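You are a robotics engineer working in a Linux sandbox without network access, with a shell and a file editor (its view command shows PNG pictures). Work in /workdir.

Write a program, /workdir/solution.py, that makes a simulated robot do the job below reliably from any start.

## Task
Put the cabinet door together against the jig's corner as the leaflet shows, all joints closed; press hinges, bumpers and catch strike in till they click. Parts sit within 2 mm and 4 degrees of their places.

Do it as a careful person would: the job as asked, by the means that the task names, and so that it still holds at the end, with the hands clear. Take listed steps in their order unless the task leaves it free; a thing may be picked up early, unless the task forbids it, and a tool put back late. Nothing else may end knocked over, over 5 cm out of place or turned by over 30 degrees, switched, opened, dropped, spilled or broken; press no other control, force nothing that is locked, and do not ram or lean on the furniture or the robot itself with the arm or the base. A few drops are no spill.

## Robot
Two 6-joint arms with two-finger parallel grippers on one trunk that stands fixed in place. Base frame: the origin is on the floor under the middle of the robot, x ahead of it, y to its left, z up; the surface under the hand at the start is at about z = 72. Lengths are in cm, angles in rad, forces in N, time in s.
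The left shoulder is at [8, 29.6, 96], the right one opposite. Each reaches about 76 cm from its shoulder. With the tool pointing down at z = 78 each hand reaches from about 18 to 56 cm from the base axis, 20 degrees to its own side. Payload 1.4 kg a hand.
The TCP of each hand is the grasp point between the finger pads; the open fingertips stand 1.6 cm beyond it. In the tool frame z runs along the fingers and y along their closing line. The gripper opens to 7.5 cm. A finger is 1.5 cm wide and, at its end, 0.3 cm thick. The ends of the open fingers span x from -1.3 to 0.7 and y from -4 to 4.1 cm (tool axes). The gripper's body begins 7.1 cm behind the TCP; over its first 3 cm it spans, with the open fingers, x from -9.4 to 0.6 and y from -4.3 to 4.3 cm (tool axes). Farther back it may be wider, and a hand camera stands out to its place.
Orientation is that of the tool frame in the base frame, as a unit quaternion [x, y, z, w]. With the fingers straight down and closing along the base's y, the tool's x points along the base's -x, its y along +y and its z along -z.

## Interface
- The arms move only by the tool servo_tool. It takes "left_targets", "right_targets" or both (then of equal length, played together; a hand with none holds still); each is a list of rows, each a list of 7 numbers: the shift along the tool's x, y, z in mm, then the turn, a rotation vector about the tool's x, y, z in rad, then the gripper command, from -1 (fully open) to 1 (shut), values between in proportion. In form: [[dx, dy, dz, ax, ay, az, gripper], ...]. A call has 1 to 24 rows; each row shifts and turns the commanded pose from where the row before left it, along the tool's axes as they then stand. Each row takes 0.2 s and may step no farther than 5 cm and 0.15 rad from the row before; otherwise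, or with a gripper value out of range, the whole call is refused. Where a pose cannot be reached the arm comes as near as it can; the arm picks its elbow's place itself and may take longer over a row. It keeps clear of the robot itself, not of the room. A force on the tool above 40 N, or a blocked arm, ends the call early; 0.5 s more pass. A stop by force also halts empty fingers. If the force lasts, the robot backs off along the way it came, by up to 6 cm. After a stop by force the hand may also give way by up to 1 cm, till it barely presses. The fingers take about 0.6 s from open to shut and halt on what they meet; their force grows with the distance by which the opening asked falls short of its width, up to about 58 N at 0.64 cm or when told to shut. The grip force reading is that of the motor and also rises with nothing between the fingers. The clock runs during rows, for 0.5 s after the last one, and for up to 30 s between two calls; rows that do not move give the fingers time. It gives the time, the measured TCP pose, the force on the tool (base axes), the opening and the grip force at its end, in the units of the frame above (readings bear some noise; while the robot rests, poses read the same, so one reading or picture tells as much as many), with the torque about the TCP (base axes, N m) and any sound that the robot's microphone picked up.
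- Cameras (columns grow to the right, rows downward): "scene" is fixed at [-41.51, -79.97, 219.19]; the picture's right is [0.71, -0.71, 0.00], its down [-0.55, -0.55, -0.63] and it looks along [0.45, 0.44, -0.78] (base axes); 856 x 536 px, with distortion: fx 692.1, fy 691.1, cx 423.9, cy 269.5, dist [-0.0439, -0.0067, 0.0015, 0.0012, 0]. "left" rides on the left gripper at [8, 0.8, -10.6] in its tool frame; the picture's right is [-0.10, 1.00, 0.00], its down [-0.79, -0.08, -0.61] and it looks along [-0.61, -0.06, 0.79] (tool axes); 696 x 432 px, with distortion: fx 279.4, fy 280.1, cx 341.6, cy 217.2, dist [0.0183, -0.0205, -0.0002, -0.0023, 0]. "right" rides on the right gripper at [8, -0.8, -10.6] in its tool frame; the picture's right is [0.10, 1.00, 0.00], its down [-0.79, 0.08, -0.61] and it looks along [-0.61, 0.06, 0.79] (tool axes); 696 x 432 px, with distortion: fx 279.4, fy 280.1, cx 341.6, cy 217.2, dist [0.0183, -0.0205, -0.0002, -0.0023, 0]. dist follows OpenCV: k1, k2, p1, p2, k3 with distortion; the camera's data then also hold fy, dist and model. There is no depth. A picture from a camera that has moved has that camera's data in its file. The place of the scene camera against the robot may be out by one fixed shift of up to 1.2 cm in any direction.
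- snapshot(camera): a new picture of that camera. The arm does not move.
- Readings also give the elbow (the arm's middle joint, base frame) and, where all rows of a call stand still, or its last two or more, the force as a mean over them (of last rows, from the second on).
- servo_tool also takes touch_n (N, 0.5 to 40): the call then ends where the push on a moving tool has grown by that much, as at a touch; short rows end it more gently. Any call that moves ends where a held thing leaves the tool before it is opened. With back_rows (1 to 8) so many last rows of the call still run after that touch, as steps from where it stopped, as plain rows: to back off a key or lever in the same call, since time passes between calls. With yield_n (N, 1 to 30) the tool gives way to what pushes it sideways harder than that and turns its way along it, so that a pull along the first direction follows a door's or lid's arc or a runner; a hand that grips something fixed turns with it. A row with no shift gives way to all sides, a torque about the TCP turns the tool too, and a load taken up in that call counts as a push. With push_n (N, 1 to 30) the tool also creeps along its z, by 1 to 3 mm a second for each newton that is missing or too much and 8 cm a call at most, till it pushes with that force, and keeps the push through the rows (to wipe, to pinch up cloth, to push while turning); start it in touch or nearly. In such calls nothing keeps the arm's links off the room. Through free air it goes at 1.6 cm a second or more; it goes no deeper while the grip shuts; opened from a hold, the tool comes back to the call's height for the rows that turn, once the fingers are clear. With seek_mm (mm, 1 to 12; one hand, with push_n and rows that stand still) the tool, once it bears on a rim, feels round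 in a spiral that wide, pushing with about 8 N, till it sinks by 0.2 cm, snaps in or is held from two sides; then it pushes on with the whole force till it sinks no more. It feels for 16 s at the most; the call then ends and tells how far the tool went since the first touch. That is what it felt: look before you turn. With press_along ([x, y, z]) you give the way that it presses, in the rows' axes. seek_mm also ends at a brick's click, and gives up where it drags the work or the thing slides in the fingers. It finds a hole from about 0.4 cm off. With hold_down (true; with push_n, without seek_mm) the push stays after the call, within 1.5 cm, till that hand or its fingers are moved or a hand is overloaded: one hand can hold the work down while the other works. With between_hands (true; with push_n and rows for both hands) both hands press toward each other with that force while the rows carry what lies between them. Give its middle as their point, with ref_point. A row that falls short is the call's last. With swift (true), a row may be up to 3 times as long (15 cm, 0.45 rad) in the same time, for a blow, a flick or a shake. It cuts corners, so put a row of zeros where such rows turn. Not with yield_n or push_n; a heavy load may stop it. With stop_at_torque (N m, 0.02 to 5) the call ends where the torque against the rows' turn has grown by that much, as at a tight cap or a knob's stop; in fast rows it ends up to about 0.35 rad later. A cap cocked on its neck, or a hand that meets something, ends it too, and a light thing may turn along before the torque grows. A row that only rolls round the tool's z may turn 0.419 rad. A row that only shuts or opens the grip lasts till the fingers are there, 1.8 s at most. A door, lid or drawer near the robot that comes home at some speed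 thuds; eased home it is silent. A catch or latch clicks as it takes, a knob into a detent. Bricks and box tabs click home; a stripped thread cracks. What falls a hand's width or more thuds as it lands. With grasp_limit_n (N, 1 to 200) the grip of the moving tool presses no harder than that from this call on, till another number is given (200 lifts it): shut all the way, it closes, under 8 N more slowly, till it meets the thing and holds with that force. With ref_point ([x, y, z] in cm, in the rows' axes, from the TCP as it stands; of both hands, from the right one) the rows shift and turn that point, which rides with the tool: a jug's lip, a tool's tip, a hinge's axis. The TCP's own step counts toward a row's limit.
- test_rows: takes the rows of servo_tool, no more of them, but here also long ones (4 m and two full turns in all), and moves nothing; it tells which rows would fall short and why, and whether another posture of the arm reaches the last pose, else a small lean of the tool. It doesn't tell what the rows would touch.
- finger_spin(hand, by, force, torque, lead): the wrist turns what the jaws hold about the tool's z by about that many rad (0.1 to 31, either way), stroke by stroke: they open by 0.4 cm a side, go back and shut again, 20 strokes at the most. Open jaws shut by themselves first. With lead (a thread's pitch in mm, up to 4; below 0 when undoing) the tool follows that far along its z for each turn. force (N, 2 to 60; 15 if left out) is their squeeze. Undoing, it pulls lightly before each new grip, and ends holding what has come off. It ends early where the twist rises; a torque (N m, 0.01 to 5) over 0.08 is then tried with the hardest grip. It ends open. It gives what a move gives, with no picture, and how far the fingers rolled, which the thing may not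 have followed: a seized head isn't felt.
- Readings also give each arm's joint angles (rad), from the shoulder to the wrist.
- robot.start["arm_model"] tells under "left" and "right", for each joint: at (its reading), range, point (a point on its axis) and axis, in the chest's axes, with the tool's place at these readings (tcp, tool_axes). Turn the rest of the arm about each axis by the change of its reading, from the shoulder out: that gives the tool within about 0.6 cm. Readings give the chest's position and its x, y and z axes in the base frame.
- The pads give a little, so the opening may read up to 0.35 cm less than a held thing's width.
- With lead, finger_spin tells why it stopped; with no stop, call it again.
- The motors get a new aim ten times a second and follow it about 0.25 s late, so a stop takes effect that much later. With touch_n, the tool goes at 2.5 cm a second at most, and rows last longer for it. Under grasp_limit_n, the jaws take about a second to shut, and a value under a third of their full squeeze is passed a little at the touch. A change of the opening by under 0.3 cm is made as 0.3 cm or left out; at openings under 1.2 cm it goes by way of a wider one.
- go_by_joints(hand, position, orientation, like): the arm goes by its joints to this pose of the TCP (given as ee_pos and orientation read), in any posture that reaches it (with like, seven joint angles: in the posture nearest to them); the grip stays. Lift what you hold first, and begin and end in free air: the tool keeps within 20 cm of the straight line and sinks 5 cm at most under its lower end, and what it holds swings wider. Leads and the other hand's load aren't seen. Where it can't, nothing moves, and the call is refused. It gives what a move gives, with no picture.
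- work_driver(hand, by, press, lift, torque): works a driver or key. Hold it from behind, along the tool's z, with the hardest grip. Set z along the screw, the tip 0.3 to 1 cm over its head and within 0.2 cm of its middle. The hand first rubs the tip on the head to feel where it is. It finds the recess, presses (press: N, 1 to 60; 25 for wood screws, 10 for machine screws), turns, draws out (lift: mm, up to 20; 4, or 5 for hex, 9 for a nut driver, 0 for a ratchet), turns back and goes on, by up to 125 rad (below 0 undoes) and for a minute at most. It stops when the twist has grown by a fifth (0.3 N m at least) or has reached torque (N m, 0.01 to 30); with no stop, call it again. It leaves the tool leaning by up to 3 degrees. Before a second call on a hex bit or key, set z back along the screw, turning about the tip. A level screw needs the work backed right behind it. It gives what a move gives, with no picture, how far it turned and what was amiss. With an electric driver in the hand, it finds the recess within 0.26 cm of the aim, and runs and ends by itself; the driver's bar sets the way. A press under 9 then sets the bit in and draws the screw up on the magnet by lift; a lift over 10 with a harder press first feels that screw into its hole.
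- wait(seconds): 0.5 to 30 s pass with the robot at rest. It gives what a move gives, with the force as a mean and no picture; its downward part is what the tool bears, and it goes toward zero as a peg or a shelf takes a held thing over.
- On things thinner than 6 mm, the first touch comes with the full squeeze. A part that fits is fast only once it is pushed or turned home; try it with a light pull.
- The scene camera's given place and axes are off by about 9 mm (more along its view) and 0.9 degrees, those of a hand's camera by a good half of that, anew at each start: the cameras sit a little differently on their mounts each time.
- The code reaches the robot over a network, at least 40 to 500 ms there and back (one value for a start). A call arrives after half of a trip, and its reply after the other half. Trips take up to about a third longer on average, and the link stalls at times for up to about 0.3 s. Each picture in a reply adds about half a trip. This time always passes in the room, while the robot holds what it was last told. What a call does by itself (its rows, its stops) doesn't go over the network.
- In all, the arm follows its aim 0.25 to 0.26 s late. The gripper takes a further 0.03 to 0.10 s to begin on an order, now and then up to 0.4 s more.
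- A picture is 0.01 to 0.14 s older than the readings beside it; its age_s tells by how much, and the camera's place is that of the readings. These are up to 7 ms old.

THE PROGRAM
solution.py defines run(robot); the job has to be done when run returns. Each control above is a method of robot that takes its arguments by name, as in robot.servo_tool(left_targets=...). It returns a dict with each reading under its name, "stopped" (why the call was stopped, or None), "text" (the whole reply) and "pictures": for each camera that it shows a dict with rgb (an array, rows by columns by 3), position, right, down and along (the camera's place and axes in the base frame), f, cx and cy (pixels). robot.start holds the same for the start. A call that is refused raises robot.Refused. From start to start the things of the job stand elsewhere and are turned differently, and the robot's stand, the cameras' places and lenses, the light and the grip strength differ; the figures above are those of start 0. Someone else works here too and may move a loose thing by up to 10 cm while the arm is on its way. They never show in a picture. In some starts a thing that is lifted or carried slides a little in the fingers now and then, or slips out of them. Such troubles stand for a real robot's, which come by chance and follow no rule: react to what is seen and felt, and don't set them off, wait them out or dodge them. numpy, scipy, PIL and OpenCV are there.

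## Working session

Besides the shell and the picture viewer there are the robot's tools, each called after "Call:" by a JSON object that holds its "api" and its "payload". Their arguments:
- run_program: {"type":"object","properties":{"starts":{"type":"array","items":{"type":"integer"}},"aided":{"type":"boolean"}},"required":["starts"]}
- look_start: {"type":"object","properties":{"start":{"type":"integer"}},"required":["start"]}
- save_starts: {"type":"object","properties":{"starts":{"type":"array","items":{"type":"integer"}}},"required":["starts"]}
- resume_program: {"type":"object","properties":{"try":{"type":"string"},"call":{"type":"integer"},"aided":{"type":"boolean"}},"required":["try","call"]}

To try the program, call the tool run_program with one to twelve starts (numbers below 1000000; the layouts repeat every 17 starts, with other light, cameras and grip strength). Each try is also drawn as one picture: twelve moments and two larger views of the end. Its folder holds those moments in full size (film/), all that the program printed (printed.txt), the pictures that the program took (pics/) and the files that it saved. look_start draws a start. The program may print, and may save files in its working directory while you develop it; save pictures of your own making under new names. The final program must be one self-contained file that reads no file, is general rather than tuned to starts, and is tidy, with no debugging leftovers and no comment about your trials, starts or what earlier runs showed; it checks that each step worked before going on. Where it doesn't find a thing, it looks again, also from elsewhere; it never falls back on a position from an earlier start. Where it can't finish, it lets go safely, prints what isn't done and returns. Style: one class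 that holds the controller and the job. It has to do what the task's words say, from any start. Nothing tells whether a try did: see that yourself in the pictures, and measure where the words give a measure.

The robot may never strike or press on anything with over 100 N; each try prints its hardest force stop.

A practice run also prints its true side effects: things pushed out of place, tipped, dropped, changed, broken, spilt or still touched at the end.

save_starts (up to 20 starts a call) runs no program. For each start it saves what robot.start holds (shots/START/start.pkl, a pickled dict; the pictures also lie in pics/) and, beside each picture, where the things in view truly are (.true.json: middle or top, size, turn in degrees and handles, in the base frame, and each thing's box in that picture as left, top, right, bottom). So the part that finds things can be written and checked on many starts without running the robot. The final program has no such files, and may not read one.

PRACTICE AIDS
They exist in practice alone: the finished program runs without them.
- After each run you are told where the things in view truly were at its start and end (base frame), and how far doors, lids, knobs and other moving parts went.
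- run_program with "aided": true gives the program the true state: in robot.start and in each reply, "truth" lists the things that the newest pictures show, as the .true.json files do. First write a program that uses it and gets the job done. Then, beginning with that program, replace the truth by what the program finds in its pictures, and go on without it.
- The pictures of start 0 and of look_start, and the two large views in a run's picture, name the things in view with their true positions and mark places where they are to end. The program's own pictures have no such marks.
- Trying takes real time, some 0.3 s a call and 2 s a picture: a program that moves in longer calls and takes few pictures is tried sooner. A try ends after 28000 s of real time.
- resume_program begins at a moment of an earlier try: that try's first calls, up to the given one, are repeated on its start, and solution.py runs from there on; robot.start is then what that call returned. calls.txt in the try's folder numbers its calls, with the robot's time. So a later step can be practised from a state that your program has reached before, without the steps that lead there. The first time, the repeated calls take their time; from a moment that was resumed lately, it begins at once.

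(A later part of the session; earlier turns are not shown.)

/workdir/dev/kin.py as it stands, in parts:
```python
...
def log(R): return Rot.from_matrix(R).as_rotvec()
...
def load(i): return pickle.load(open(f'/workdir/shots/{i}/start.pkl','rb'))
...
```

Call:
{"api": "run_program", "payload": {"starts": [14,26,16]}}

```text
start 14: the program ran to its end; ended at 148 s after 110 calls; force stops 0; side effects: none; picture: runs/005_start14/film.png
truly, at the start (base frame, cm): hinge stile middle [37.3, 41.1, 72.9], turned -2.0 degrees; catch stile middle [37.4, 32.4, 72.9], turned 1.0 degrees; door rail middle [35.0, 51.5, 72.9], turned -92.0 degrees; door rail middle [59.7, 50.3, 72.9], turned -78.0 degrees; door plank middle [37.7, -11.2, 73.2], turned 4.0 degrees; door plank middle [37.0, -20.7, 73.2], turned 2.0 degrees; door plank middle [38.6, -31.2, 72.8], turned 4.0 degrees; cup hinge middle [66.0, -25.9, 73.1], turned -140.0 degrees; cup hinge middle [64.1, -16.4, 73.1], turned -112.0 degrees; press-in bumper middle [38.4, 9.9, 73.3], turned -80.0 degrees; catch strike middle [51.7, -21.9, 72.9], turned -156.0 degrees; press-in bumper middle [49.0, 5.5, 73.3], turned -125.0 degrees; door leaflet middle [63.4, 12.5, 85.3], turned -90.0 degrees
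truly, at the end (base frame, cm): hinge stile middle [37.3, 41.1, 72.9], turned -2.0 degrees; catch stile middle [37.4, 32.4, 72.9], turned 1.0 degrees; door rail middle [35.0, 51.5, 72.9], turned -92.0 degrees; door rail middle [59.7, 50.3, 72.9], turned -78.0 degrees; door plank middle [37.7, -11.2, 73.2], turned 4.0 degrees; door plank middle [37.0, -20.7, 73.2], turned 2.0 degrees; door plank middle [38.6, -31.2, 72.8], turned 4.0 degrees; cup hinge middle [66.0, -25.9, 73.1], turned -140.0 degrees; cup hinge middle [64.1, -16.4, 73.1], turned -112.0 degrees; press-in bumper middle [38.4, 9.9, 73.3], turned -80.0 degrees; catch strike middle [51.7, -21.9, 72.9], turned -156.0 degrees; press-in bumper middle [49.0, 5.5, 73.3], turned -125.0 degrees; cabinet leg middle [50.2, -39.8, 75.7], turned -90.0 degrees; leg socket middle [32.5, -48.5, 74.0], turned -97.0 degrees; leg socket middle [41.5, -48.5, 74.0], turned -82.0 degrees; cabinet leg middle [50.2, -52.6, 75.7], turned -90.0 degrees
t0 1798449546.4887612
[-0.08 -0.08 -0.04] [-0.5, 0.0, 0.1]
[-0.09 -0.14 -0.02] [1.1, 0.0, 0.1]
[-0.08 -0.15 -0.03] [-0.4, -0.4, 0.1]
[-0.1  -0.14 -0.14] [1.7, -0.3, 0.3]
[-0.13 -0.06 -0.14] [0.1, -0.3, -0.6]
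[-0.14 -0.12 -0.11] [-0.5, -0.3, -1.4]
[-0.13 -0.11  0.02] [-4.2, -1.1, -2.1]
[-0.15 -0.11  0.01] [-4.4, 0.2, -1.6]
[-0.22 -0.09  0.03] [-1.0, -1.1, -0.5]
[-0.08 -0.11  0.04] [-0.7, 0.1, -1.7]
[-0.17 -0.04  0.12] [-1.8, -0.5, -0.6]
[-0.13 -0.01  0.05] [-1.1, -0.8, 0.2]
t1 1798449958.6063735 412.11761379241943

start 26: the program ran to its end; ended at 116 s after 110 calls; force stops 0; side effects: none; picture: runs/005_start26/film.png
truly, at the start (base frame, cm): hinge stile middle [40.8, 43.7, 72.9], turned 1.0 degrees; catch stile middle [37.7, 35.6, 72.9], turned -2.0 degrees; door rail middle [33.8, 55.5, 72.9], turned -98.0 degrees; door rail middle [64.4, 51.9, 72.9], turned -78.0 degrees; door plank middle [34.4, -7.0, 73.2], turned -2.0 degrees; door plank middle [37.7, -14.6, 73.2], turned 3.0 degrees; door plank middle [36.4, -21.6, 73.2], turned -3.0 degrees; cup hinge middle [39.7, -31.4, 73.1], turned 96.0 degrees; cup hinge middle [62.6, -27.7, 73.1], turned -107.0 degrees; press-in bumper middle [47.7, 17.8, 73.3], turned -167.0 degrees; catch strike middle [67.3, -20.1, 72.9], turned -62.0 degrees; press-in bumper middle [68.1, -15.2, 72.7], turned -122.0 degrees; door leaflet middle [63.4, 17.5, 85.3], turned -90.0 degrees; cabinet leg middle [50.2, -34.8, 75.7], turned -90.0 degrees
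truly, at the end (base frame, cm): hinge stile middle [40.8, 43.7, 72.9], turned 1.0 degrees; catch stile middle [37.7, 35.6, 72.9], turned -2.0 degrees; door rail middle [33.8, 55.5, 72.9], turned -98.0 degrees; door rail middle [64.4, 51.9, 72.9], turned -78.0 degrees; door plank middle [34.4, -7.0, 73.2], turned -2.0 degrees; door plank middle [37.7, -14.6, 73.2], turned 3.0 degrees; door plank middle [36.4, -21.6, 73.2], turned -3.0 degrees; cup hinge middle [39.7, -31.4, 73.1], turned 96.0 degrees; cup hinge middle [62.6, -27.7, 73.1], turned -107.0 degrees; press-in bumper middle [47.7, 17.8, 73.3], turned -167.0 degrees; catch strike middle [67.3, -20.1, 72.9], turned -62.0 degrees; cabinet leg middle [50.2, -34.8, 75.7], turned -90.0 degrees; leg socket middle [32.5, -43.5, 74.0], turned -97.0 degrees; leg socket middle [41.5, -43.5, 74.0], turned -82.0 degrees; cabinet leg middle [50.2, -41.2, 75.7], turned -90.0 degrees; cabinet leg middle [50.2, -47.6, 75.7], turned -90.0 degrees
t0 1798449546.5132759
[-0.25  0.08 -0.03] [-1.8, -0.6, -0.8]
[-0.2  -0.   -0.04] [-0.8, 0.3, 0.1]
[-0.22 -0.06  0.  ] [-1.8, 0.2, 0.2]
[-0.2  -0.06  0.  ] [-1.8, -0.8, -1.5]
[-0.19 -0.11 -0.01] [-1.3, -1.4, -0.6]
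[-0.15 -0.01 -0.01] [-0.4, 0.0, 0.2]
[-0.17 -0.03  0.  ] [-1.2, -0.9, -1.1]
[-0.17 -0.02 -0.02] [-3.5, -0.8, -2.1]
[-0.11 -0.02 -0.01] [-1.4, -0.4, -0.3]
[-0.08 -0.01 -0.03] [-1.1, -1.2, -0.6]
[-0.11  0.02 -0.04] [-3.0, -0.2, -0.7]
[-0.13 -0.01 -0.04] [-1.1, -0.5, -0.6]
t1 1798449914.1995468 367.6862721443176

start 16: the program ran to its end; ended at 151 s after 110 calls; force stops 0; side effects: none; picture: runs/005_start16/film.png
truly, at the start (base frame, cm): hinge stile middle [38.4, 41.8, 72.9], turned 0.0 degrees; catch stile middle [38.2, 31.4, 72.9], turned -3.0 degrees; door rail middle [30.7, 49.9, 72.9], turned -101.0 degrees; door rail middle [61.8, 45.6, 72.9], turned -118.0 degrees; door plank middle [34.9, -12.4, 73.2], turned -6.0 degrees; door plank middle [35.1, -21.1, 73.2], turned 0.0 degrees; door plank middle [32.7, -30.2, 73.1], turned -3.0 degrees; cup hinge middle [67.4, -15.3, 73.1], turned -12.0 degrees; cup hinge middle [51.0, -30.5, 73.1], turned 121.0 degrees; press-in bumper middle [34.3, -36.8, 72.7], turned -22.0 degrees; catch strike middle [44.2, -1.6, 73.5], turned -160.0 degrees; press-in bumper middle [48.9, -18.5, 72.7], turned -41.0 degrees; door leaflet middle [63.4, 12.5, 85.3], turned -90.0 degrees
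truly, at the end (base frame, cm): hinge stile middle [38.4, 41.8, 72.9], turned 0.0 degrees; catch stile middle [38.2, 31.4, 72.9], turned -3.0 degrees; door rail middle [30.7, 49.9, 72.9], turned -101.0 degrees; door rail middle [61.8, 45.6, 72.9], turned -118.0 degrees; door plank middle [34.9, -12.4, 73.2], turned -6.0 degrees; door plank middle [35.1, -21.1, 73.2], turned 0.0 degrees; door plank middle [32.7, -30.2, 73.1], turned -3.0 degrees; cup hinge middle [51.0, -30.5, 73.1], turned 121.0 degrees; press-in bumper middle [34.3, -36.8, 72.7], turned -22.0 degrees; catch strike middle [44.2, -1.6, 73.5], turned -160.0 degrees; press-in bumper middle [48.9, -18.5, 72.7], turned -41.0 degrees; cabinet leg middle [50.2, -39.8, 75.7], turned -90.0 degrees; leg socket middle [32.5, -48.5, 74.0], turned -97.0 degrees; leg socket middle [41.5, -48.5, 74.0], turned -82.0 degrees; cabinet leg middle [50.2, -46.2, 75.7], turned -90.0 degrees; cabinet leg middle [50.2, -52.6, 75.7], turned -90.0 degrees
t0 1798449546.486266
[-0.24 -0.04  0.15] [-4.3, -1.2, -1.6]
[-0.21 -0.01  0.08] [-1.0, -0.1, -0.6]
[-0.2  -0.03  0.12] [-2.1, -0.3, 0.0]
[-0.19 -0.04  0.05] [-1.4, -0.5, 0.2]
[-0.14 -0.06  0.08] [-2.2, -0.8, -0.2]
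[-0.14 -0.08  0.08] [-0.5, -1.1, 0.4]
[-0.17  0.05  0.04] [-4.3, 0.0, -2.6]
[-0.12  0.03  0.06] [-0.9, -0.7, -1.1]
[-0.11  0.04  0.06] [-1.9, 0.0, -0.5]
[-0.2   0.03 -0.02] [-0.8, -1.0, -0.6]
[-0.14  0.02  0.  ] [-2.2, -0.2, -0.9]
[-0.12  0.06  0.01] [-1.5, -1.0, -0.4]
t1 1798449966.6098568 420.12359261512756
```

```bash
cd /workdir; ls runs; grep -h '^t[01]' runs/00[456]*/printed.txt
```

```text
002_start1
003_start14
005_start14
005_start16
005_start26
t0 1798449546.4887612
t1 1798449958.6063735 412.11761379241943
t0 1798449546.486266
t1 1798449966.6098568 420.12359261512756
t0 1798449546.5132759
t1 1798449914.1995468 367.6862721443176
```

```bash
cd /workdir/dev; cat > view.py <<'E'
import cv2,numpy as np,pickle
def grid(ims,nc,s=1,out='/workdir/v/a.png',flip=False,labels=None):
    ims=[np.ascontiguousarray((im[::-1,::-1] if flip else im)[:,:,::-1] if im.ndim==3 else np.dstack([im[::-1,::-1] if flip else im]*3)) for im in ims]
    if s!=1: ims=[cv2.resize(im,None,fx=s,fy=s,interpolation=cv2.INTER_AREA if s<1 else cv2.INTER_CUBIC) for im in ims]
    H=max(im.shape[0] for im in ims);W=max(im.shape[1] for im in ims)
    ims=[cv2.copyMakeBorder(im,0,H-im.shape[0],0,W-im.shape[1],0) for im in ims]
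    if labels is not None:
        for im,l in zip(ims,labels): cv2.putText(im,str(l),(4,16),0,.5,(0,255,255),1)
    while len(ims)%nc: ims.append(np.zeros_like(ims[0]))
    cv2.imwrite(out,np.vstack([np.hstack(ims[j:j+nc]) for j in range(0,len(ims),nc)]))
def lg(r): return pickle.load(open(f'/workdir/runs/{r}/log.pkl','rb'))
E
python3 - <<'E'
from view import *
L=lg('005_start26')['shots']
grid([L[i]['pic']['rgb'] for i in (0,1,4,7,8,9,10,11)],2,flip=True)
E
```

```text
(no output)
```

View /workdir/v/a.png

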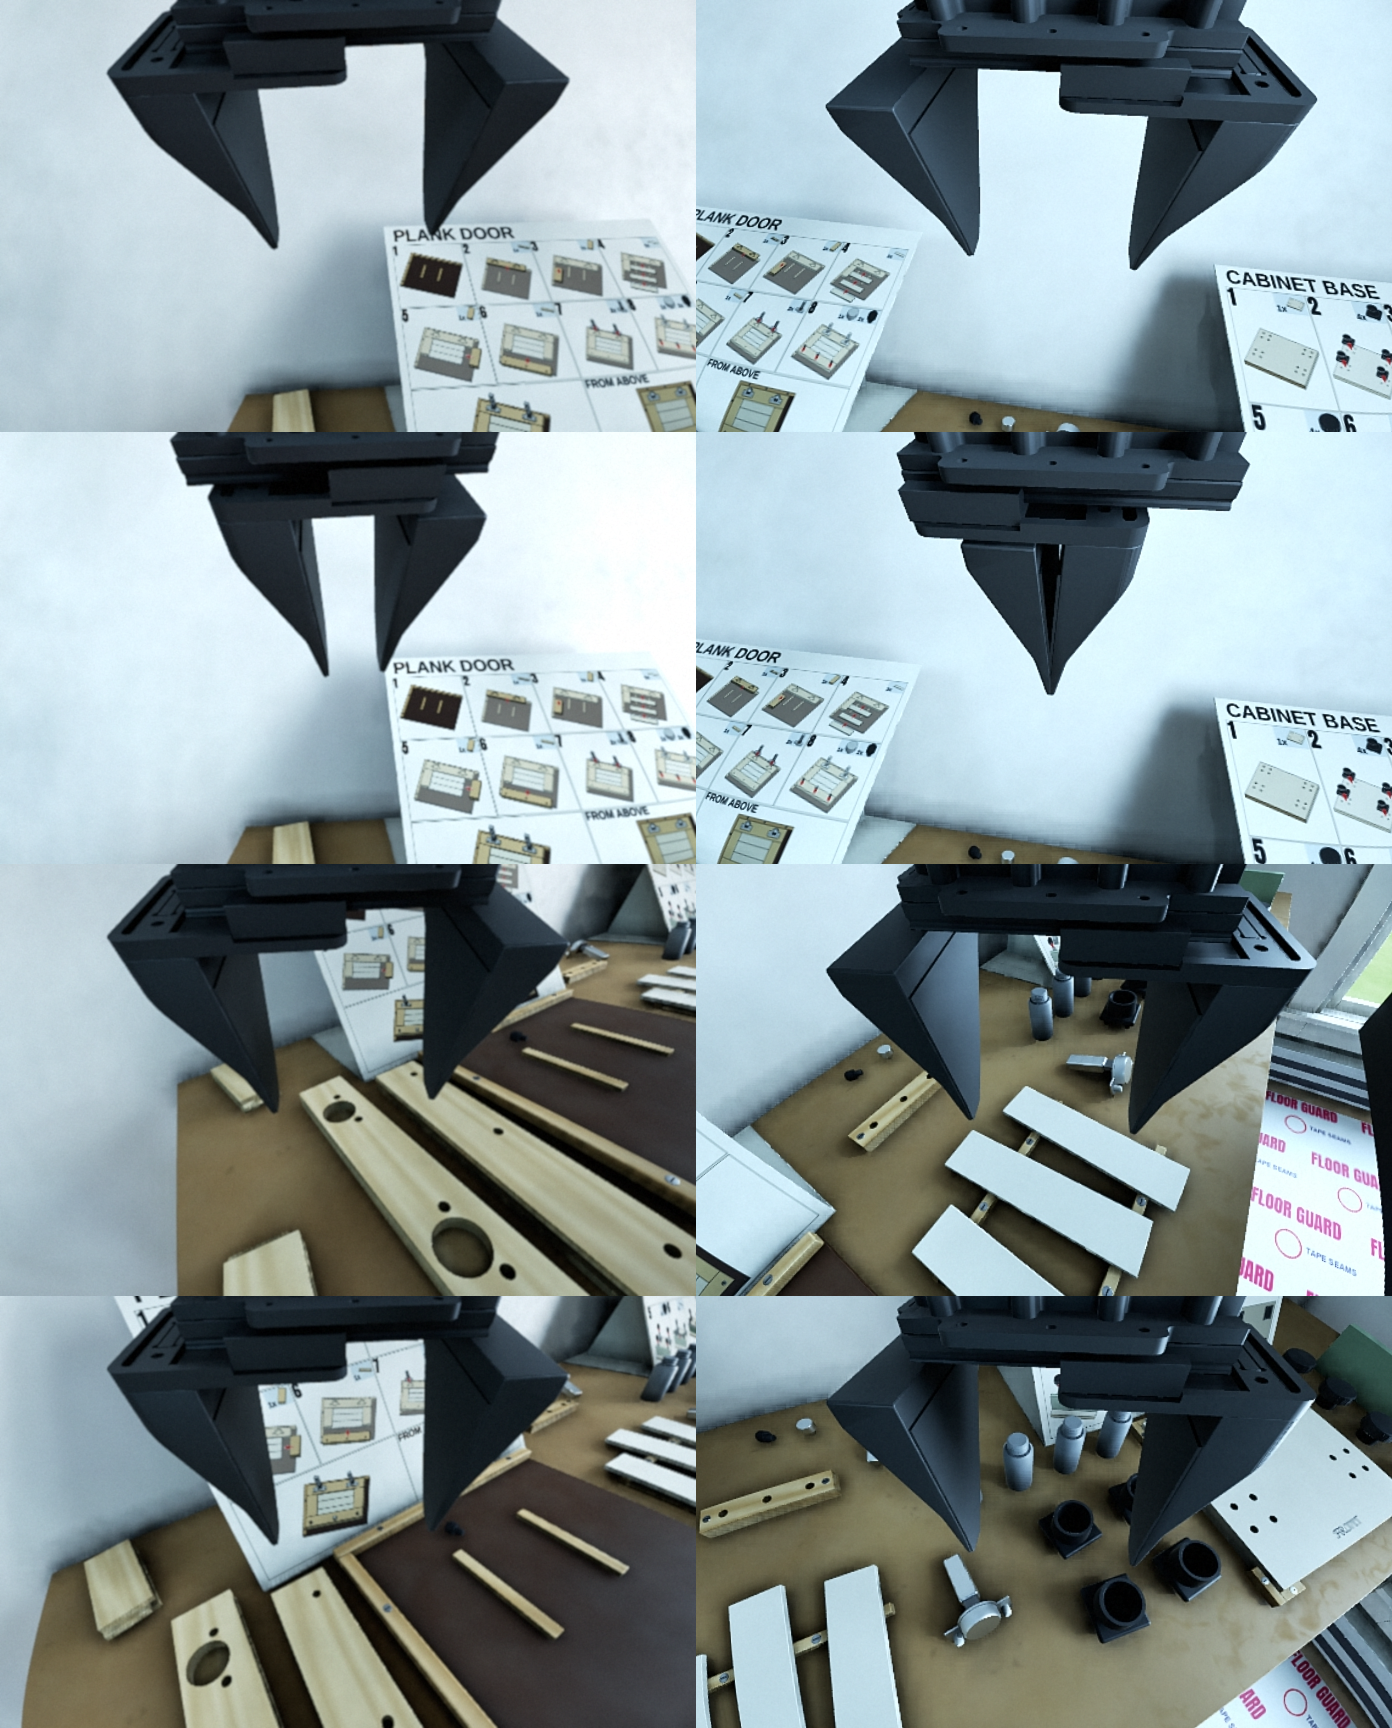

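```bash
cd /workdir/dev; cat > cam.py <<'E'
from kin import *
import cv2
from view import *
class Cam:
    def __init__(s,c):
        s.K=np.array([[c['f'],0,c['cx']],[0,c['fy'],c['cy']],[0,0,1]]); s.d=np.array(c['dist'],float)
    def pix(s,X):
        z=np.maximum(X[...,2],1e-3); x=X[...,0]/z; y=X[...,1]/z; r=np.minimum(x*x+y*y,3.2); k1,k2,p1,p2,k3=s.d
        g=1+r*(k1+r*k2)
        return np.stack([s.K[0,0]*(x*g+2*p1*x*y+p2*(r+2*x*x))+s.K[0,2],s.K[1,1]*(y*g+p1*(r+2*y*y)+2*p2*x*y)+s.K[1,2]],-1)
    def norm(s,uv):
        return cv2.undistortPointsIter(np.asarray(uv,float).reshape(-1,1,2),s.K,s.d,None,None,(3,50,1e-8)).reshape(-1,2)
def campose(c): return np.array(c['position']),Rot.from_matrix(np.array([c['right'],c['down'],c['along']]).T).as_matrix()
def ortho(rgb,cam,p,R,x0,x1,y0,y1,res,z,mask=None):
    xs=np.arange(x1,x0,-res);ys=np.arange(y1,y0,-res)
    X=np.stack(np.broadcast_arrays(xs[:,None],ys[None],z),-1); Xc=(X-p)@R
    uv=cam.pix(Xc).astype(np.float32)
    ok=(Xc[...,2]>1)&((Xc[...,0]**2+Xc[...,1]**2)<1.8*Xc[...,2]**2)
    m=np.full(rgb.shape[:2],255,np.uint8) if mask is None else mask
    ok&=cv2.remap(m,uv[...,0],uv[...,1],cv2.INTER_NEAREST)>0
    return cv2.remap(rgb,uv[...,0],uv[...,1],cv2.INTER_CUBIC),ok,uv
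E
cat > ba0.py <<'E'
from cam import *
import sys,itertools
from scipy.optimize import least_squares
from scipy.sparse import lil_matrix
def tracks(run):
    L=lg(run); S=[s for s in L['shots'] if s['tag']=='survey']; cam=Cam(S[0]['pic'])
    masks={}
    for h in('left','right'):
        g=np.stack([s['pic']['rgb'].mean(2) for s in S if s['hand']==h])
        m=(np.percentile(g,85,axis=0)<95)&(g.std(0)<30); m[:150]=0
        masks[h]=255-cv2.dilate(cv2.morphologyEx(m.astype(np.uint8)*255,cv2.MORPH_OPEN,np.ones((3,3))),np.ones((17,17)))
    sift=cv2.SIFT_create(contrastThreshold=0.015,edgeThreshold=6,enable_precise_upscale=True); F=[]
    for s in S:
        g=cv2.cvtColor(s['pic']['rgb'],cv2.COLOR_RGB2GRAY); p,R=campose(s['pic'])
        o,ok,uv=ortho(g,cam,p,R,10,80,-60,70,.1,73.,masks[s['hand']])
        ok=cv2.erode(ok.astype(np.uint8),np.ones((11,11)))
        k,de=sift.detect(o,ok),None
        k=list({(round(a.pt[0],2),round(a.pt[1],2)):a for a in k if a.size<14}.values())
        for a in k:a.angle=0
        k,de=sift.compute(o,k); pt=np.array([a.pt for a in k],np.float32)
        px=cv2.remap(uv,pt[:,:1].copy(),pt[:,1:].copy(),cv2.INTER_LINEAR).reshape(-1,2)
        F.append((pt*.1,px,cam.norm(px),de))
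    par={}
    def find(a):
        while par.setdefault(a,a)!=a: a=par[a]
        return a
    bf=cv2.BFMatcher()
    for i,j in itertools.combinations(range(len(S)),2):
        a,b=F[i],F[j]; mk=(np.linalg.norm(a[0][:,None]-b[0][None],axis=2)<7).astype(np.uint8)
        ms=[m[0] for m in bf.knnMatch(a[3],b[3],2,mask=mk) if len(m)==2 and m[0].distance<.7*m[1].distance and m[0].distance<230]
        if len(ms)<15: continue
        ia=np.array([m.queryIdx for m in ms]);ib=np.array([m.trainIdx for m in ms])
        E,inl=cv2.findEssentialMat(a[2][ia],b[2][ib],np.eye(3),cv2.RANSAC,.999,.8/280)
        if inl is None or inl.sum()<15: continue
        for u,v in zip(ia[inl[:,0]>0],ib[inl[:,0]>0]): par[find((i,u))]=find((j,v))
    T={}
    for a in list(par): T.setdefault(find(a),[]).append(a)
    T=[t for t in T.values() if len(t)>=3 and len({i for i,_ in t})==len(t)]
    ci=np.array([i for t in T for i,u in t]);pi=np.array([k for k,t in enumerate(T) for _ in t]);ob=np.array([F[i][2][u] for t in T for i,u in t])
    print(run,len(T),len(ci),np.bincount(ci))
    return L,S,ci,pi,ob
def ba(S,ci,pi,ob):
    P0=np.array([campose(s['pic'])[0] for s in S]);R0=np.array([campose(s['pic'])[1] for s in S]);P=P0.copy();R=R0.copy();n=len(S);m=pi.max()+1
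    d=np.einsum('nij,nj->ni',R[ci],np.c_[ob,np.ones(len(ob))]); X1=P[ci]+d*((73-P[ci,2])/d[:,2])[:,None]
    X=np.array([np.median(X1[pi==k],0) for k in range(m)])
    for it in range(40):
        Xc=np.einsum('nji,nj->ni',R[ci],X[pi]-P[ci]); r=(ob-Xc[:,:2]/Xc[:,2:])*280
        e=np.linalg.norm(r,axis=1); sc=max(.5,20*.75**it); w=1/(1+(e/sc)**2)
        D=np.zeros((len(ci),2,3));D[:,0,0]=D[:,1,1]=1;D[:,:,2]=-Xc[:,:2]/Xc[:,2:];D*=280/Xc[:,2,None,None]
        Jx=D@R[ci].transpose(0,2,1); Jc=np.concatenate([-Jx,np.cross(Jx,(X[pi]-P[ci])[:,None])],2)
        U=np.zeros((n,6,6));V=np.zeros((m,3,3));W=np.zeros((m,n,6,3));gu=np.zeros((n,6));gv=np.zeros((m,3))
        np.add.at(U,ci,w[:,None,None]*Jc.transpose(0,2,1)@Jc);np.add.at(V,pi,w[:,None,None]*Jx.transpose(0,2,1)@Jx);W[pi,ci]=w[:,None,None]*Jc.transpose(0,2,1)@Jx
        np.add.at(gu,ci,np.einsum('nij,ni->nj',Jc,r*w[:,None]));np.add.at(gv,pi,np.einsum('nij,ni->nj',Jx,r*w[:,None]))
        pw=np.array([.05]*3+[20]*3);U+=np.diag(pw);gu+=pw*np.c_[P0-P,log(R0@R.transpose(0,2,1))];V+=np.eye(3)*(.3 if it<10 else .02)
        Vi=np.linalg.inv(V);W=W.reshape(m,n*6,3);Y=W@Vi
        from scipy.linalg import block_diag
        H=block_diag(*U)-np.einsum('mak,mbk->ab',Y,W,optimize=True);g=gu.ravel()-np.einsum('mak,mk->a',Y,gv)
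        dc=np.linalg.solve(H,g);dx=np.einsum('mij,mj->mi',Vi,gv-np.einsum('mak,a->mk',W,dc));dc=dc.reshape(n,6)
        P+=dc[:,:3];R=Rot.from_rotvec(dc[:,3:]).as_matrix()@R;X+=dx
    print('median',np.median(e),'inl',(e<1).mean())
    return P,R,X,e,H
if __name__=='__main__':
  for run in sys.argv[1:]:
    L,S,ci,pi,ob=tracks(run);P,R,X,e,H=ba(S,ci,pi,ob)
    pickle.dump((ci,pi,ob,P,R,X,e,H),open(f'/workdir/runs/{run}/ba.pkl','wb'))
E
time python3 ba0.py 005_start14 005_start26 005_start16
python3 - <<'E'
from cam import *
run='005_start14'
L=lg(run); S=[s for s in L['shots'] if s['tag']=='survey'];ci,pi,ob,P,R,X,e,H=pickle.load(open(f'/workdir/runs/{run}/ba.pkl','rb'))
for h in('left','right'):
  for i,s in enumerate(S):
    if s['hand']==h and i<28:
        p,r=campose(s['pic']);print(h,((ci==i)&(e<1)).sum(),P[i]-p,np.degrees(log(R[i]@r.T)),np.array(s['read'][h+'_joint angles'])[J])
E
```

```text
005_start14 707 3777 [ 12  38  83  76 127  51 142  26  52  82  60  55 103  69  90  77  52  65 189  37  89  68  43  77 171  79  34  61  81  53  81  62 125  45  72  66 205  43  40  48  35  45 103  31  28  46 142  56  40
  72  55  95]
median 0.27731650658141604 inl 0.8146677257082341
005_start26 672 3399 [ 17  31  66  69 106  66 104  26  68 109  29  60  78  67 100 107  27 108 123  39  46  77  45  62 125  89  62  62  65  52  56  62  71  50  44  77 125  34  47  40  26  60  81  55  35  57  76  45  43
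  83  50  97]
median 0.2694101893500609 inl 0.8311268020005884
005_start16 749 3839 [ 26  27  86  63 105  60 122  13  72  76  52  25  83  63 118  66  36  71 190  35  67  63  68  49 226  86 100  60  85  56  98  38 106  34  78  64 208  47  83  33  30  42 115  54  43  38 127  42  63
  88  61  98]
median 0.2612526389820677 inl 0.8095858296431362
left 10 [-0.35  -0.713  0.574] [0.2   1.097 3.776] [-0.522  0.234  2.072  0.489  1.374 -0.937]
left 74 [-0.142 -1.111  0.359] [ 0.038 -0.336  3.625] [-0.012  0.311  1.855  0.702  1.562 -0.496]
left 115 [ 0.815 -0.056  0.799] [-1.14  -1.061  3.508] [0.101 0.117 2.072 0.534 1.607 1.222]
left 133 [ 0.58  -1.039  0.537] [-1.023 -1.329  3.503] [0.377 0.19  1.843 0.864 1.663 0.649]
left 23 [-1.35   0.726 -2.4  ] [ 0.475 -4.82   2.627] [-0.419  0.675  1.187  1.407  1.625  0.419]
left 49 [-0.43  -0.895  0.318] [0.467 0.403 3.716] [-0.265  0.307  1.95   0.62   1.499 -0.998]
left 91 [ 0.643 -0.713  0.735] [-1.182 -1.873  3.519] [0.511 0.051 1.998 0.902 1.67  1.321]
left 79 [ 0.508 -0.542  0.31 ] [ 0.974 -0.553  3.151] [-0.054  0.019  1.901  1.232  1.567  0.169]
left 36 [-0.368 -0.752  0.416] [1.832 0.526 2.938] [-0.422  0.183  2.122  0.885  1.585 -0.866]
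left 172 [ 0.863 -0.193  0.235] [ 0.276 -0.704  3.375] [-0.049  0.25   1.641  1.1    1.555  0.709]
left 76 [ 0.478 -0.967  0.715] [-1.348 -1.571  3.463] [0.478 0.061 2.182 0.672 1.679 0.946]
left 37 [ 0.283 -0.605 -0.017] [1.618 0.274 3.053] [-0.339  0.532  1.349  1.314  1.583 -0.463]
left 148 [0.837 0.047 0.687] [ 0.272 -0.001  3.499] [-0.269 -0.084  1.965  1.012  1.496  0.452]
left 27 [-0.116 -0.838 -0.079] [ 1.821 -0.986  2.828] [-0.023  0.288  2.025  1.07   1.564 -0.002]
right 25 [ 0.922 -0.091 -0.444] [-2.308  0.357 -3.069] [0.387 0.211 1.943 0.904 1.604 1.539]
right 56 [ 0.487  0.395 -0.141] [-1.475  0.771 -2.314] [-0.255  0.511  1.566  1.244  1.618  0.326]
right 31 [-1.407  0.22   0.465] [-2.792 -0.497 -2.583] [ 0.244  0.721  1.29   1.344  1.518 -0.902]
right 25 [ 0.596  0.382 -0.109] [-1.157  1.041 -2.558] [-0.332  0.714  1.145  1.279  1.562  0.731]
right 57 [-2.129  1.456  0.34 ] [-4.123 -2.053 -2.784] [ 0.216  0.545  1.354  1.473  1.517 -0.562]
right 41 [ 0.484  0.588 -0.075] [-1.703  0.274 -3.011] [ 0.688 -0.096  2.019  0.953  1.777  0.724]
right 55 [-0.912  0.248  0.081] [-0.873  0.598 -2.504] [-0.026 -0.206  2.251  0.81   1.569 -1.159]
right 59 [-0.674  0.17  -0.142] [-1.52  -0.266 -2.778] [ 0.663 -0.222  2.119  1.005  1.751 -0.3  ]
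right 45 [-0.668  0.705  0.241] [-1.54   0.413 -2.487] [-0.176  0.305  1.707  1.175  1.585 -0.723]
right 29 [0.796 0.087 0.308] [-0.645  1.033 -2.925] [ 0.162 -0.113  2.433  0.398  1.639  0.77 ]
right 52 [0.221 0.642 0.137] [-1.329  0.818 -2.589] [ 0.01  -0.108  2.255  0.822  1.573  0.117]
right 63 [ 0.446  0.592 -0.07 ] [-1.504  0.65  -2.234] [-0.286  0.436  1.775  1.051  1.604  0.164]
right 68 [-0.06   0.721  0.017] [-1.662  0.708 -2.988] [0.213 0.387 1.426 1.138 1.611 0.211]
right 51 [ 0.64   0.252 -0.03 ] [-1.114  1.13  -2.628] [-0.131  0.461  1.405  1.21   1.566  0.719]
real	4m13.528s
user	4m5.402s
sys	0m34.246s
```

```bash
cd /workdir/dev; cat > fit0.py <<'E'
from cam import *
from scipy.optimize import least_squares
from scipy.linalg import block_diag
import sys
def qfine(arm,s):
    h=s['hand'];r=s['read'];q=np.array(r[h+'_joint angles'])[J]
    return q
def grav(arm,q):
    p,R,P,A=arm.fk(q,True)
    com=[(P[1]+P[2])/2,(P[2]+P[3])/2,(P[3]+P[4])/2,(P[4]+P[5])/2,p+R@[-4.4,0,-10]];ms=[1.5,1.0,.45,.4,.7]
    return np.array([sum(m*9.8*(np.cross(c-P[i],[0,0,-1])@A[i])/100 for k,(c,m) in enumerate(zip(com,ms)) if k+1>=i) for i in range(6)])
for run in ('005_start14','005_start26','005_start16'):
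  L=lg(run); S=[s for s in L['shots'] if s['tag']=='survey'];ci,pi,ob,P,R,X,e,H=pickle.load(open(f'/workdir/runs/{run}/ba.pkl','rb'))
  n=len(S);H=H-np.diag(np.tile([.05]*3+[20]*3,n)); H=(H+H.T)/2
  w,V=np.linalg.eigh(H); Sq=(V*np.sqrt(np.maximum(w,0))).T
  arms={h:Arm(L['start'],h) for h in('left','right')}
  Q=[qfine(arms[s['hand']],s) for s in S]; G=[grav(arms[s['hand']],q) for s,q in zip(S,Q)]
  prev={};SG=[]
  for s,q in zip(S,Q): SG.append(np.sign(q-prev.get(s['hand'],q))); prev[s['hand']]=q
  FK0=[arms[s['hand']].fk(q) for s,q in zip(S,Q)]
  good=np.array([((ci==i)&(e<1)).sum()>45 for i in range(n)])
  for mode in ('off','off+g','off+g+gain','off+g+dir','off+g+sgn'):
    def err(x):
        out=[]
        for i,s in enumerate(S):
            k=0 if s['hand']=='left' else 1; y=x[7+k*24:7+k*24+24]; dq=y[:6].copy()
            if 'g' in mode.split('+'): dq+=y[12:18]*G[i]/np.array([1,5,5,1,1,1])
            if 'gain' in mode: dq+=y[18:24]*(Q[i]-[0,.3,1.8,1,1.57,0])
            if 'dir' in mode: dq+=y[18:24]*SG[i]
            if 'sgn' in mode: dq+=y[18:24]*np.tanh(G[i]/.05)
            p,Rt=arms[s['hand']].fk(Q[i]+dq); pc,Rc=campose(s['pic']); p0,R0=FK0[i]
            t=R0.T@(pc-p0)+y[6:9]; Rm=R0.T@Rc@rot(y[9:12])
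            Rg=rot(x[3:6]); c=np.array([40,0,80])
            out.append(np.r_[Rg@(p+Rt@t-c)*(1+x[6])+c+x[:3]-P[i],log(Rg@Rt@Rm@R[i].T)])
        return np.array(out)
    sig=np.r_[[3]*3,[.1]*3,.1,np.tile(np.r_[[.04]*6,[1]*3,[.02]*3,[.02]*6,[.02]*6],2)]
    Cp=np.diag(np.tile([.05**2]*3+[.001**2]*3,n)); Wm=np.linalg.inv(np.linalg.inv(H/.3**2+1e-3*np.eye(6*n))+Cp); Sq=np.linalg.cholesky((Wm+Wm.T)/2).T
    x=np.zeros(55)
    for it in range(2):
        f=lambda x:np.r_[Sq@err(x).ravel(),x/sig]; f0=f(x)
        Jm=np.array([(f(x+1e-5*np.eye(55)[k])-f0)/1e-5 for k in range(55)]).T
        x-=np.linalg.lstsq(Jm,f0,rcond=None)[0]
    E=err(x); print(run,mode,'chi %.0f'%(f(x)**2).sum(),np.median(abs(E[good,:3]),0)*1.48,np.degrees(np.median(abs(E[good,3:]),0))*1.48)
    if mode!='off':
      for k in (0,1):
        y=x[7+k*24:31+k*24]; print('    ',np.degrees(y[:6]).round(1),y[6:9].round(2),np.degrees(y[9:12]).round(1),np.degrees(y[12:18]).round(2),np.degrees(y[18:]).round(2))
E
time python3 fit0.py
```

```text
005_start14 off chi 8358 [0.656 0.692 0.612] [0.476 0.697 0.566]
005_start14 off+g chi 6910 [0.514 0.741 0.375] [0.303 0.666 0.582]
     [ 1.9  3.4  1.  -2.8  2.2  2.8] [-0.52 -0.16  0.4 ] [ 0.5  0.  -0.7] [ 0.   -0.08 -2.93  2.07  8.22  0.01] [ 0. -0.  0. -0. -0.  0.]
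     [-1.9  1.3 -0.1 -0.2  0.9  2.4] [-0.07  0.69  1.54] [-0.1 -0.7  0.4] [0.   0.01 0.42 1.22 3.4  0.02] [0. 0. 0. 0. 0. 0.]
005_start14 off+g+gain chi 6279 [0.459 0.848 0.33 ] [0.298 0.558 0.632]
     [ 2.4  4.  -0.6 -3.1  2.2  3. ] [-0.45 -0.21  0.58] [ 0.4 -0.1 -0.7] [-0.    0.44 -2.47  3.45  2.62  0.02] [-0.57  0.64  2.    2.78 -3.87 -0.02]
     [-2.3  4.7 -1.2 -0.8  0.9  2.5] [-0.11  0.63  1.63] [-0.1 -0.6  0.2] [-0.   -1.91  1.87  1.27  1.18  0.01] [-0.41  2.76 -0.11  0.2  -2.08 -0.02]
005_start14 off+g+dir chi 6134 [0.51  0.827 0.385] [0.377 0.744 0.476]
     [ 2.   3.6  1.  -3.1  2.2  2.8] [-0.54 -0.16  0.47] [ 0.4  0.  -0.8] [-0.   -0.17 -2.86  2.23  9.02  0.01] [-0.11 -0.    0.01  0.09  0.09 -0.04]
     [-1.5  2.2 -1.  -0.1  1.   2.5] [-0.18  0.7   1.49] [-0.2 -0.8  0.5] [ 0.   -0.22  0.97  0.96  1.2   0.01] [-0.29  0.01 -0.07 -0.04 -0.24 -0.13]
005_start14 off+g+sgn chi 6218 [0.411 0.701 0.418] [0.374 0.705 0.555]
     [ 1.9  2.6  2.1 -3.5  2.2  2.6] [-0.46 -0.07  0.43] [ 0.4  0.2 -0.8] [-0.    0.03 -4.16  1.12 -2.51  0.01] [-0.    0.65  0.51  0.88  0.88  0.24]
     [-1.8  1.3  0.1 -0.4  0.9  2.5] [-0.07  0.68  1.57] [-0.1 -0.6  0.3] [-0.   -0.03  0.37  0.87 -0.44  0.02] [-0.    0.31  0.02  0.13  0.37  0.35]
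005_start26 off chi 1107 [0.18  0.089 0.093] [0.136 0.299 0.111]
005_start26 off+g chi 698 [0.187 0.069 0.064] [0.147 0.293 0.115]
     [-0.7  1.1  0.2  3.3  0.2  0.3] [0.15 0.02 0.56] [-0.7  0.  -0.2] [ 0.    0.01 -0.41  1.07  2.41 -0.01] [-0.  0.  0. -0. -0. -0.]
     [ 0.3 -0.  -0.3  1.4 -0.1 -0.9] [-0.87  0.05  0.48] [-1.1  0.4 -0.3] [-0.    0.28  0.4   0.8   2.27 -0.03] [0. 0. 0. 0. 0. 0.]
005_start26 off+g+gain chi 595 [0.155 0.076 0.065] [0.144 0.278 0.115]
     [-0.6  0.4 -0.4  3.6  0.2  0.3] [ 0.14 -0.01  0.6 ] [-0.7  0.  -0.1] [-0.    0.63 -0.21  0.84  0.65 -0.01] [-0.15 -0.75  0.21 -0.08 -1.23 -0.02]
     [ 0.3  1.  -0.3  1.3 -0.2 -0.9] [-0.88  0.05  0.39] [-1.1  0.4 -0.3] [-0.   -0.26  0.35  0.83  0.74 -0.04] [-0.37  0.54 -0.21  0.01 -1.33  0.01]
005_start26 off+g+dir chi 425 [0.165 0.088 0.081] [0.122 0.265 0.043]
     [-0.6  1.5 -0.3  3.2  0.2  0.2] [ 0.14 -0.    0.58] [-0.7  0.  -0.2] [-0.   -0.06 -0.18  1.08  2.94 -0.  ] [-0.13  0.01  0.01  0.04  0.04 -0.04]
     [ 0.4  0.4 -0.6  1.4 -0.1 -0.9] [-0.89  0.06  0.44] [-1.1  0.4 -0.3] [-0.    0.18  0.53  0.63  2.34 -0.02] [-0.16 -0.03 -0.04 -0.04 -0.04 -0.02]
005_start26 off+g+sgn chi 669 [0.204 0.063 0.07 ] [0.132 0.317 0.11 ]
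     [-0.7  0.9  0.3  3.2  0.2  0.2] [0.15 0.02 0.55] [-0.7  0.1 -0.2] [-0.    0.04 -0.56  0.93 -0.44 -0.01] [-0.    0.22  0.07  0.1   0.24 -0.1 ]
     [ 0.3  0.  -0.1  1.4 -0.1 -0.9] [-0.87  0.05  0.48] [-1.1  0.4 -0.3] [-0.    0.27  0.34  0.54  1.48 -0.03] [ 0.    0.   -0.03  0.1   0.07 -0.62]
005_start16 off chi 12114 [2.2   1.444 0.253] [0.806 2.839 0.808]
005_start16 off+g chi 10935 [2.08  1.129 0.207] [0.49  2.984 0.619]
     [-0.7  0.3  2.6 -0.9 -2.3 -1.1] [ 0.56 -0.64 -1.34] [-0.   1.2 -1. ] [ 0.    0.83 -1.04  1.08  6.23  0.  ] [ 0.  0.  0.  0.  0. -0.]
     [-0.4  1.7 -1.3  2.7 -1.5  2.6] [-0.45  0.19  0.8 ] [-0.4 -0.2  0.6] [-0.   -0.06  0.81  1.17  4.69  0.07] [0. 0. 0. 0. 0. 0.]
005_start16 off+g+gain chi 10464 [1.978 1.046 0.199] [0.5   2.729 0.717]
     [-0.5  4.8 -0.  -1.2 -2.4 -0.9] [ 0.55 -0.69 -1.14] [-0.1  1.1 -0.9] [ 0.   -1.8   1.38  1.87  2.94 -0.  ] [-0.4   5.01  0.95  1.54 -2.45 -0.04]
     [-0.3  2.3 -1.5  2.5 -1.5  2.6] [-0.56  0.23  0.77] [-0.4 -0.3  0.7] [-0.   -0.2   1.31  0.58  1.62  0.08] [-0.56 -0.47 -0.71 -0.88 -2.48 -0.  ]
005_start16 off+g+dir chi 10450 [2.24  1.09  0.205] [0.524 3.171 0.642]
     [-0.6  0.6  3.  -1.1 -2.3 -1. ] [ 0.53 -0.6  -1.37] [-0.   1.1 -0.9] [-0.    0.8  -1.49  1.23  6.75  0.  ] [-0.15 -0.08 -0.02  0.09  0.04 -0.06]
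     [-0.2  2.2 -2.2  2.8 -1.5  2.8] [-0.51  0.17  0.83] [-0.4 -0.2  0.6] [-0.   -0.27  1.51  1.02  4.05  0.05] [-0.19  0.11 -0.05 -0.05 -0.09 -0.06]
005_start16 off+g+sgn chi 10338 [1.824 1.17  0.298] [0.435 2.501 0.507]
     [-0.8  0.2  2.9 -1.2 -2.3 -1. ] [ 0.59 -0.52 -1.39] [-0.   1.1 -0.8] [ 0.    0.89 -1.89  0.35 -2.77 -0.  ] [-0.    0.05  0.72  0.59  0.75 -0.  ]
     [-0.3  1.5 -0.7  2.6 -1.5  2.6] [-0.44  0.21  0.75] [-0.5 -0.2  0.6] [ 0.   -0.15  0.59 -0.1  -0.82  0.06] [-0.    0.38 -0.17  0.47  0.5   1.3 ]
real	1m27.647s
user	1m32.567s
sys	0m0.304s
```

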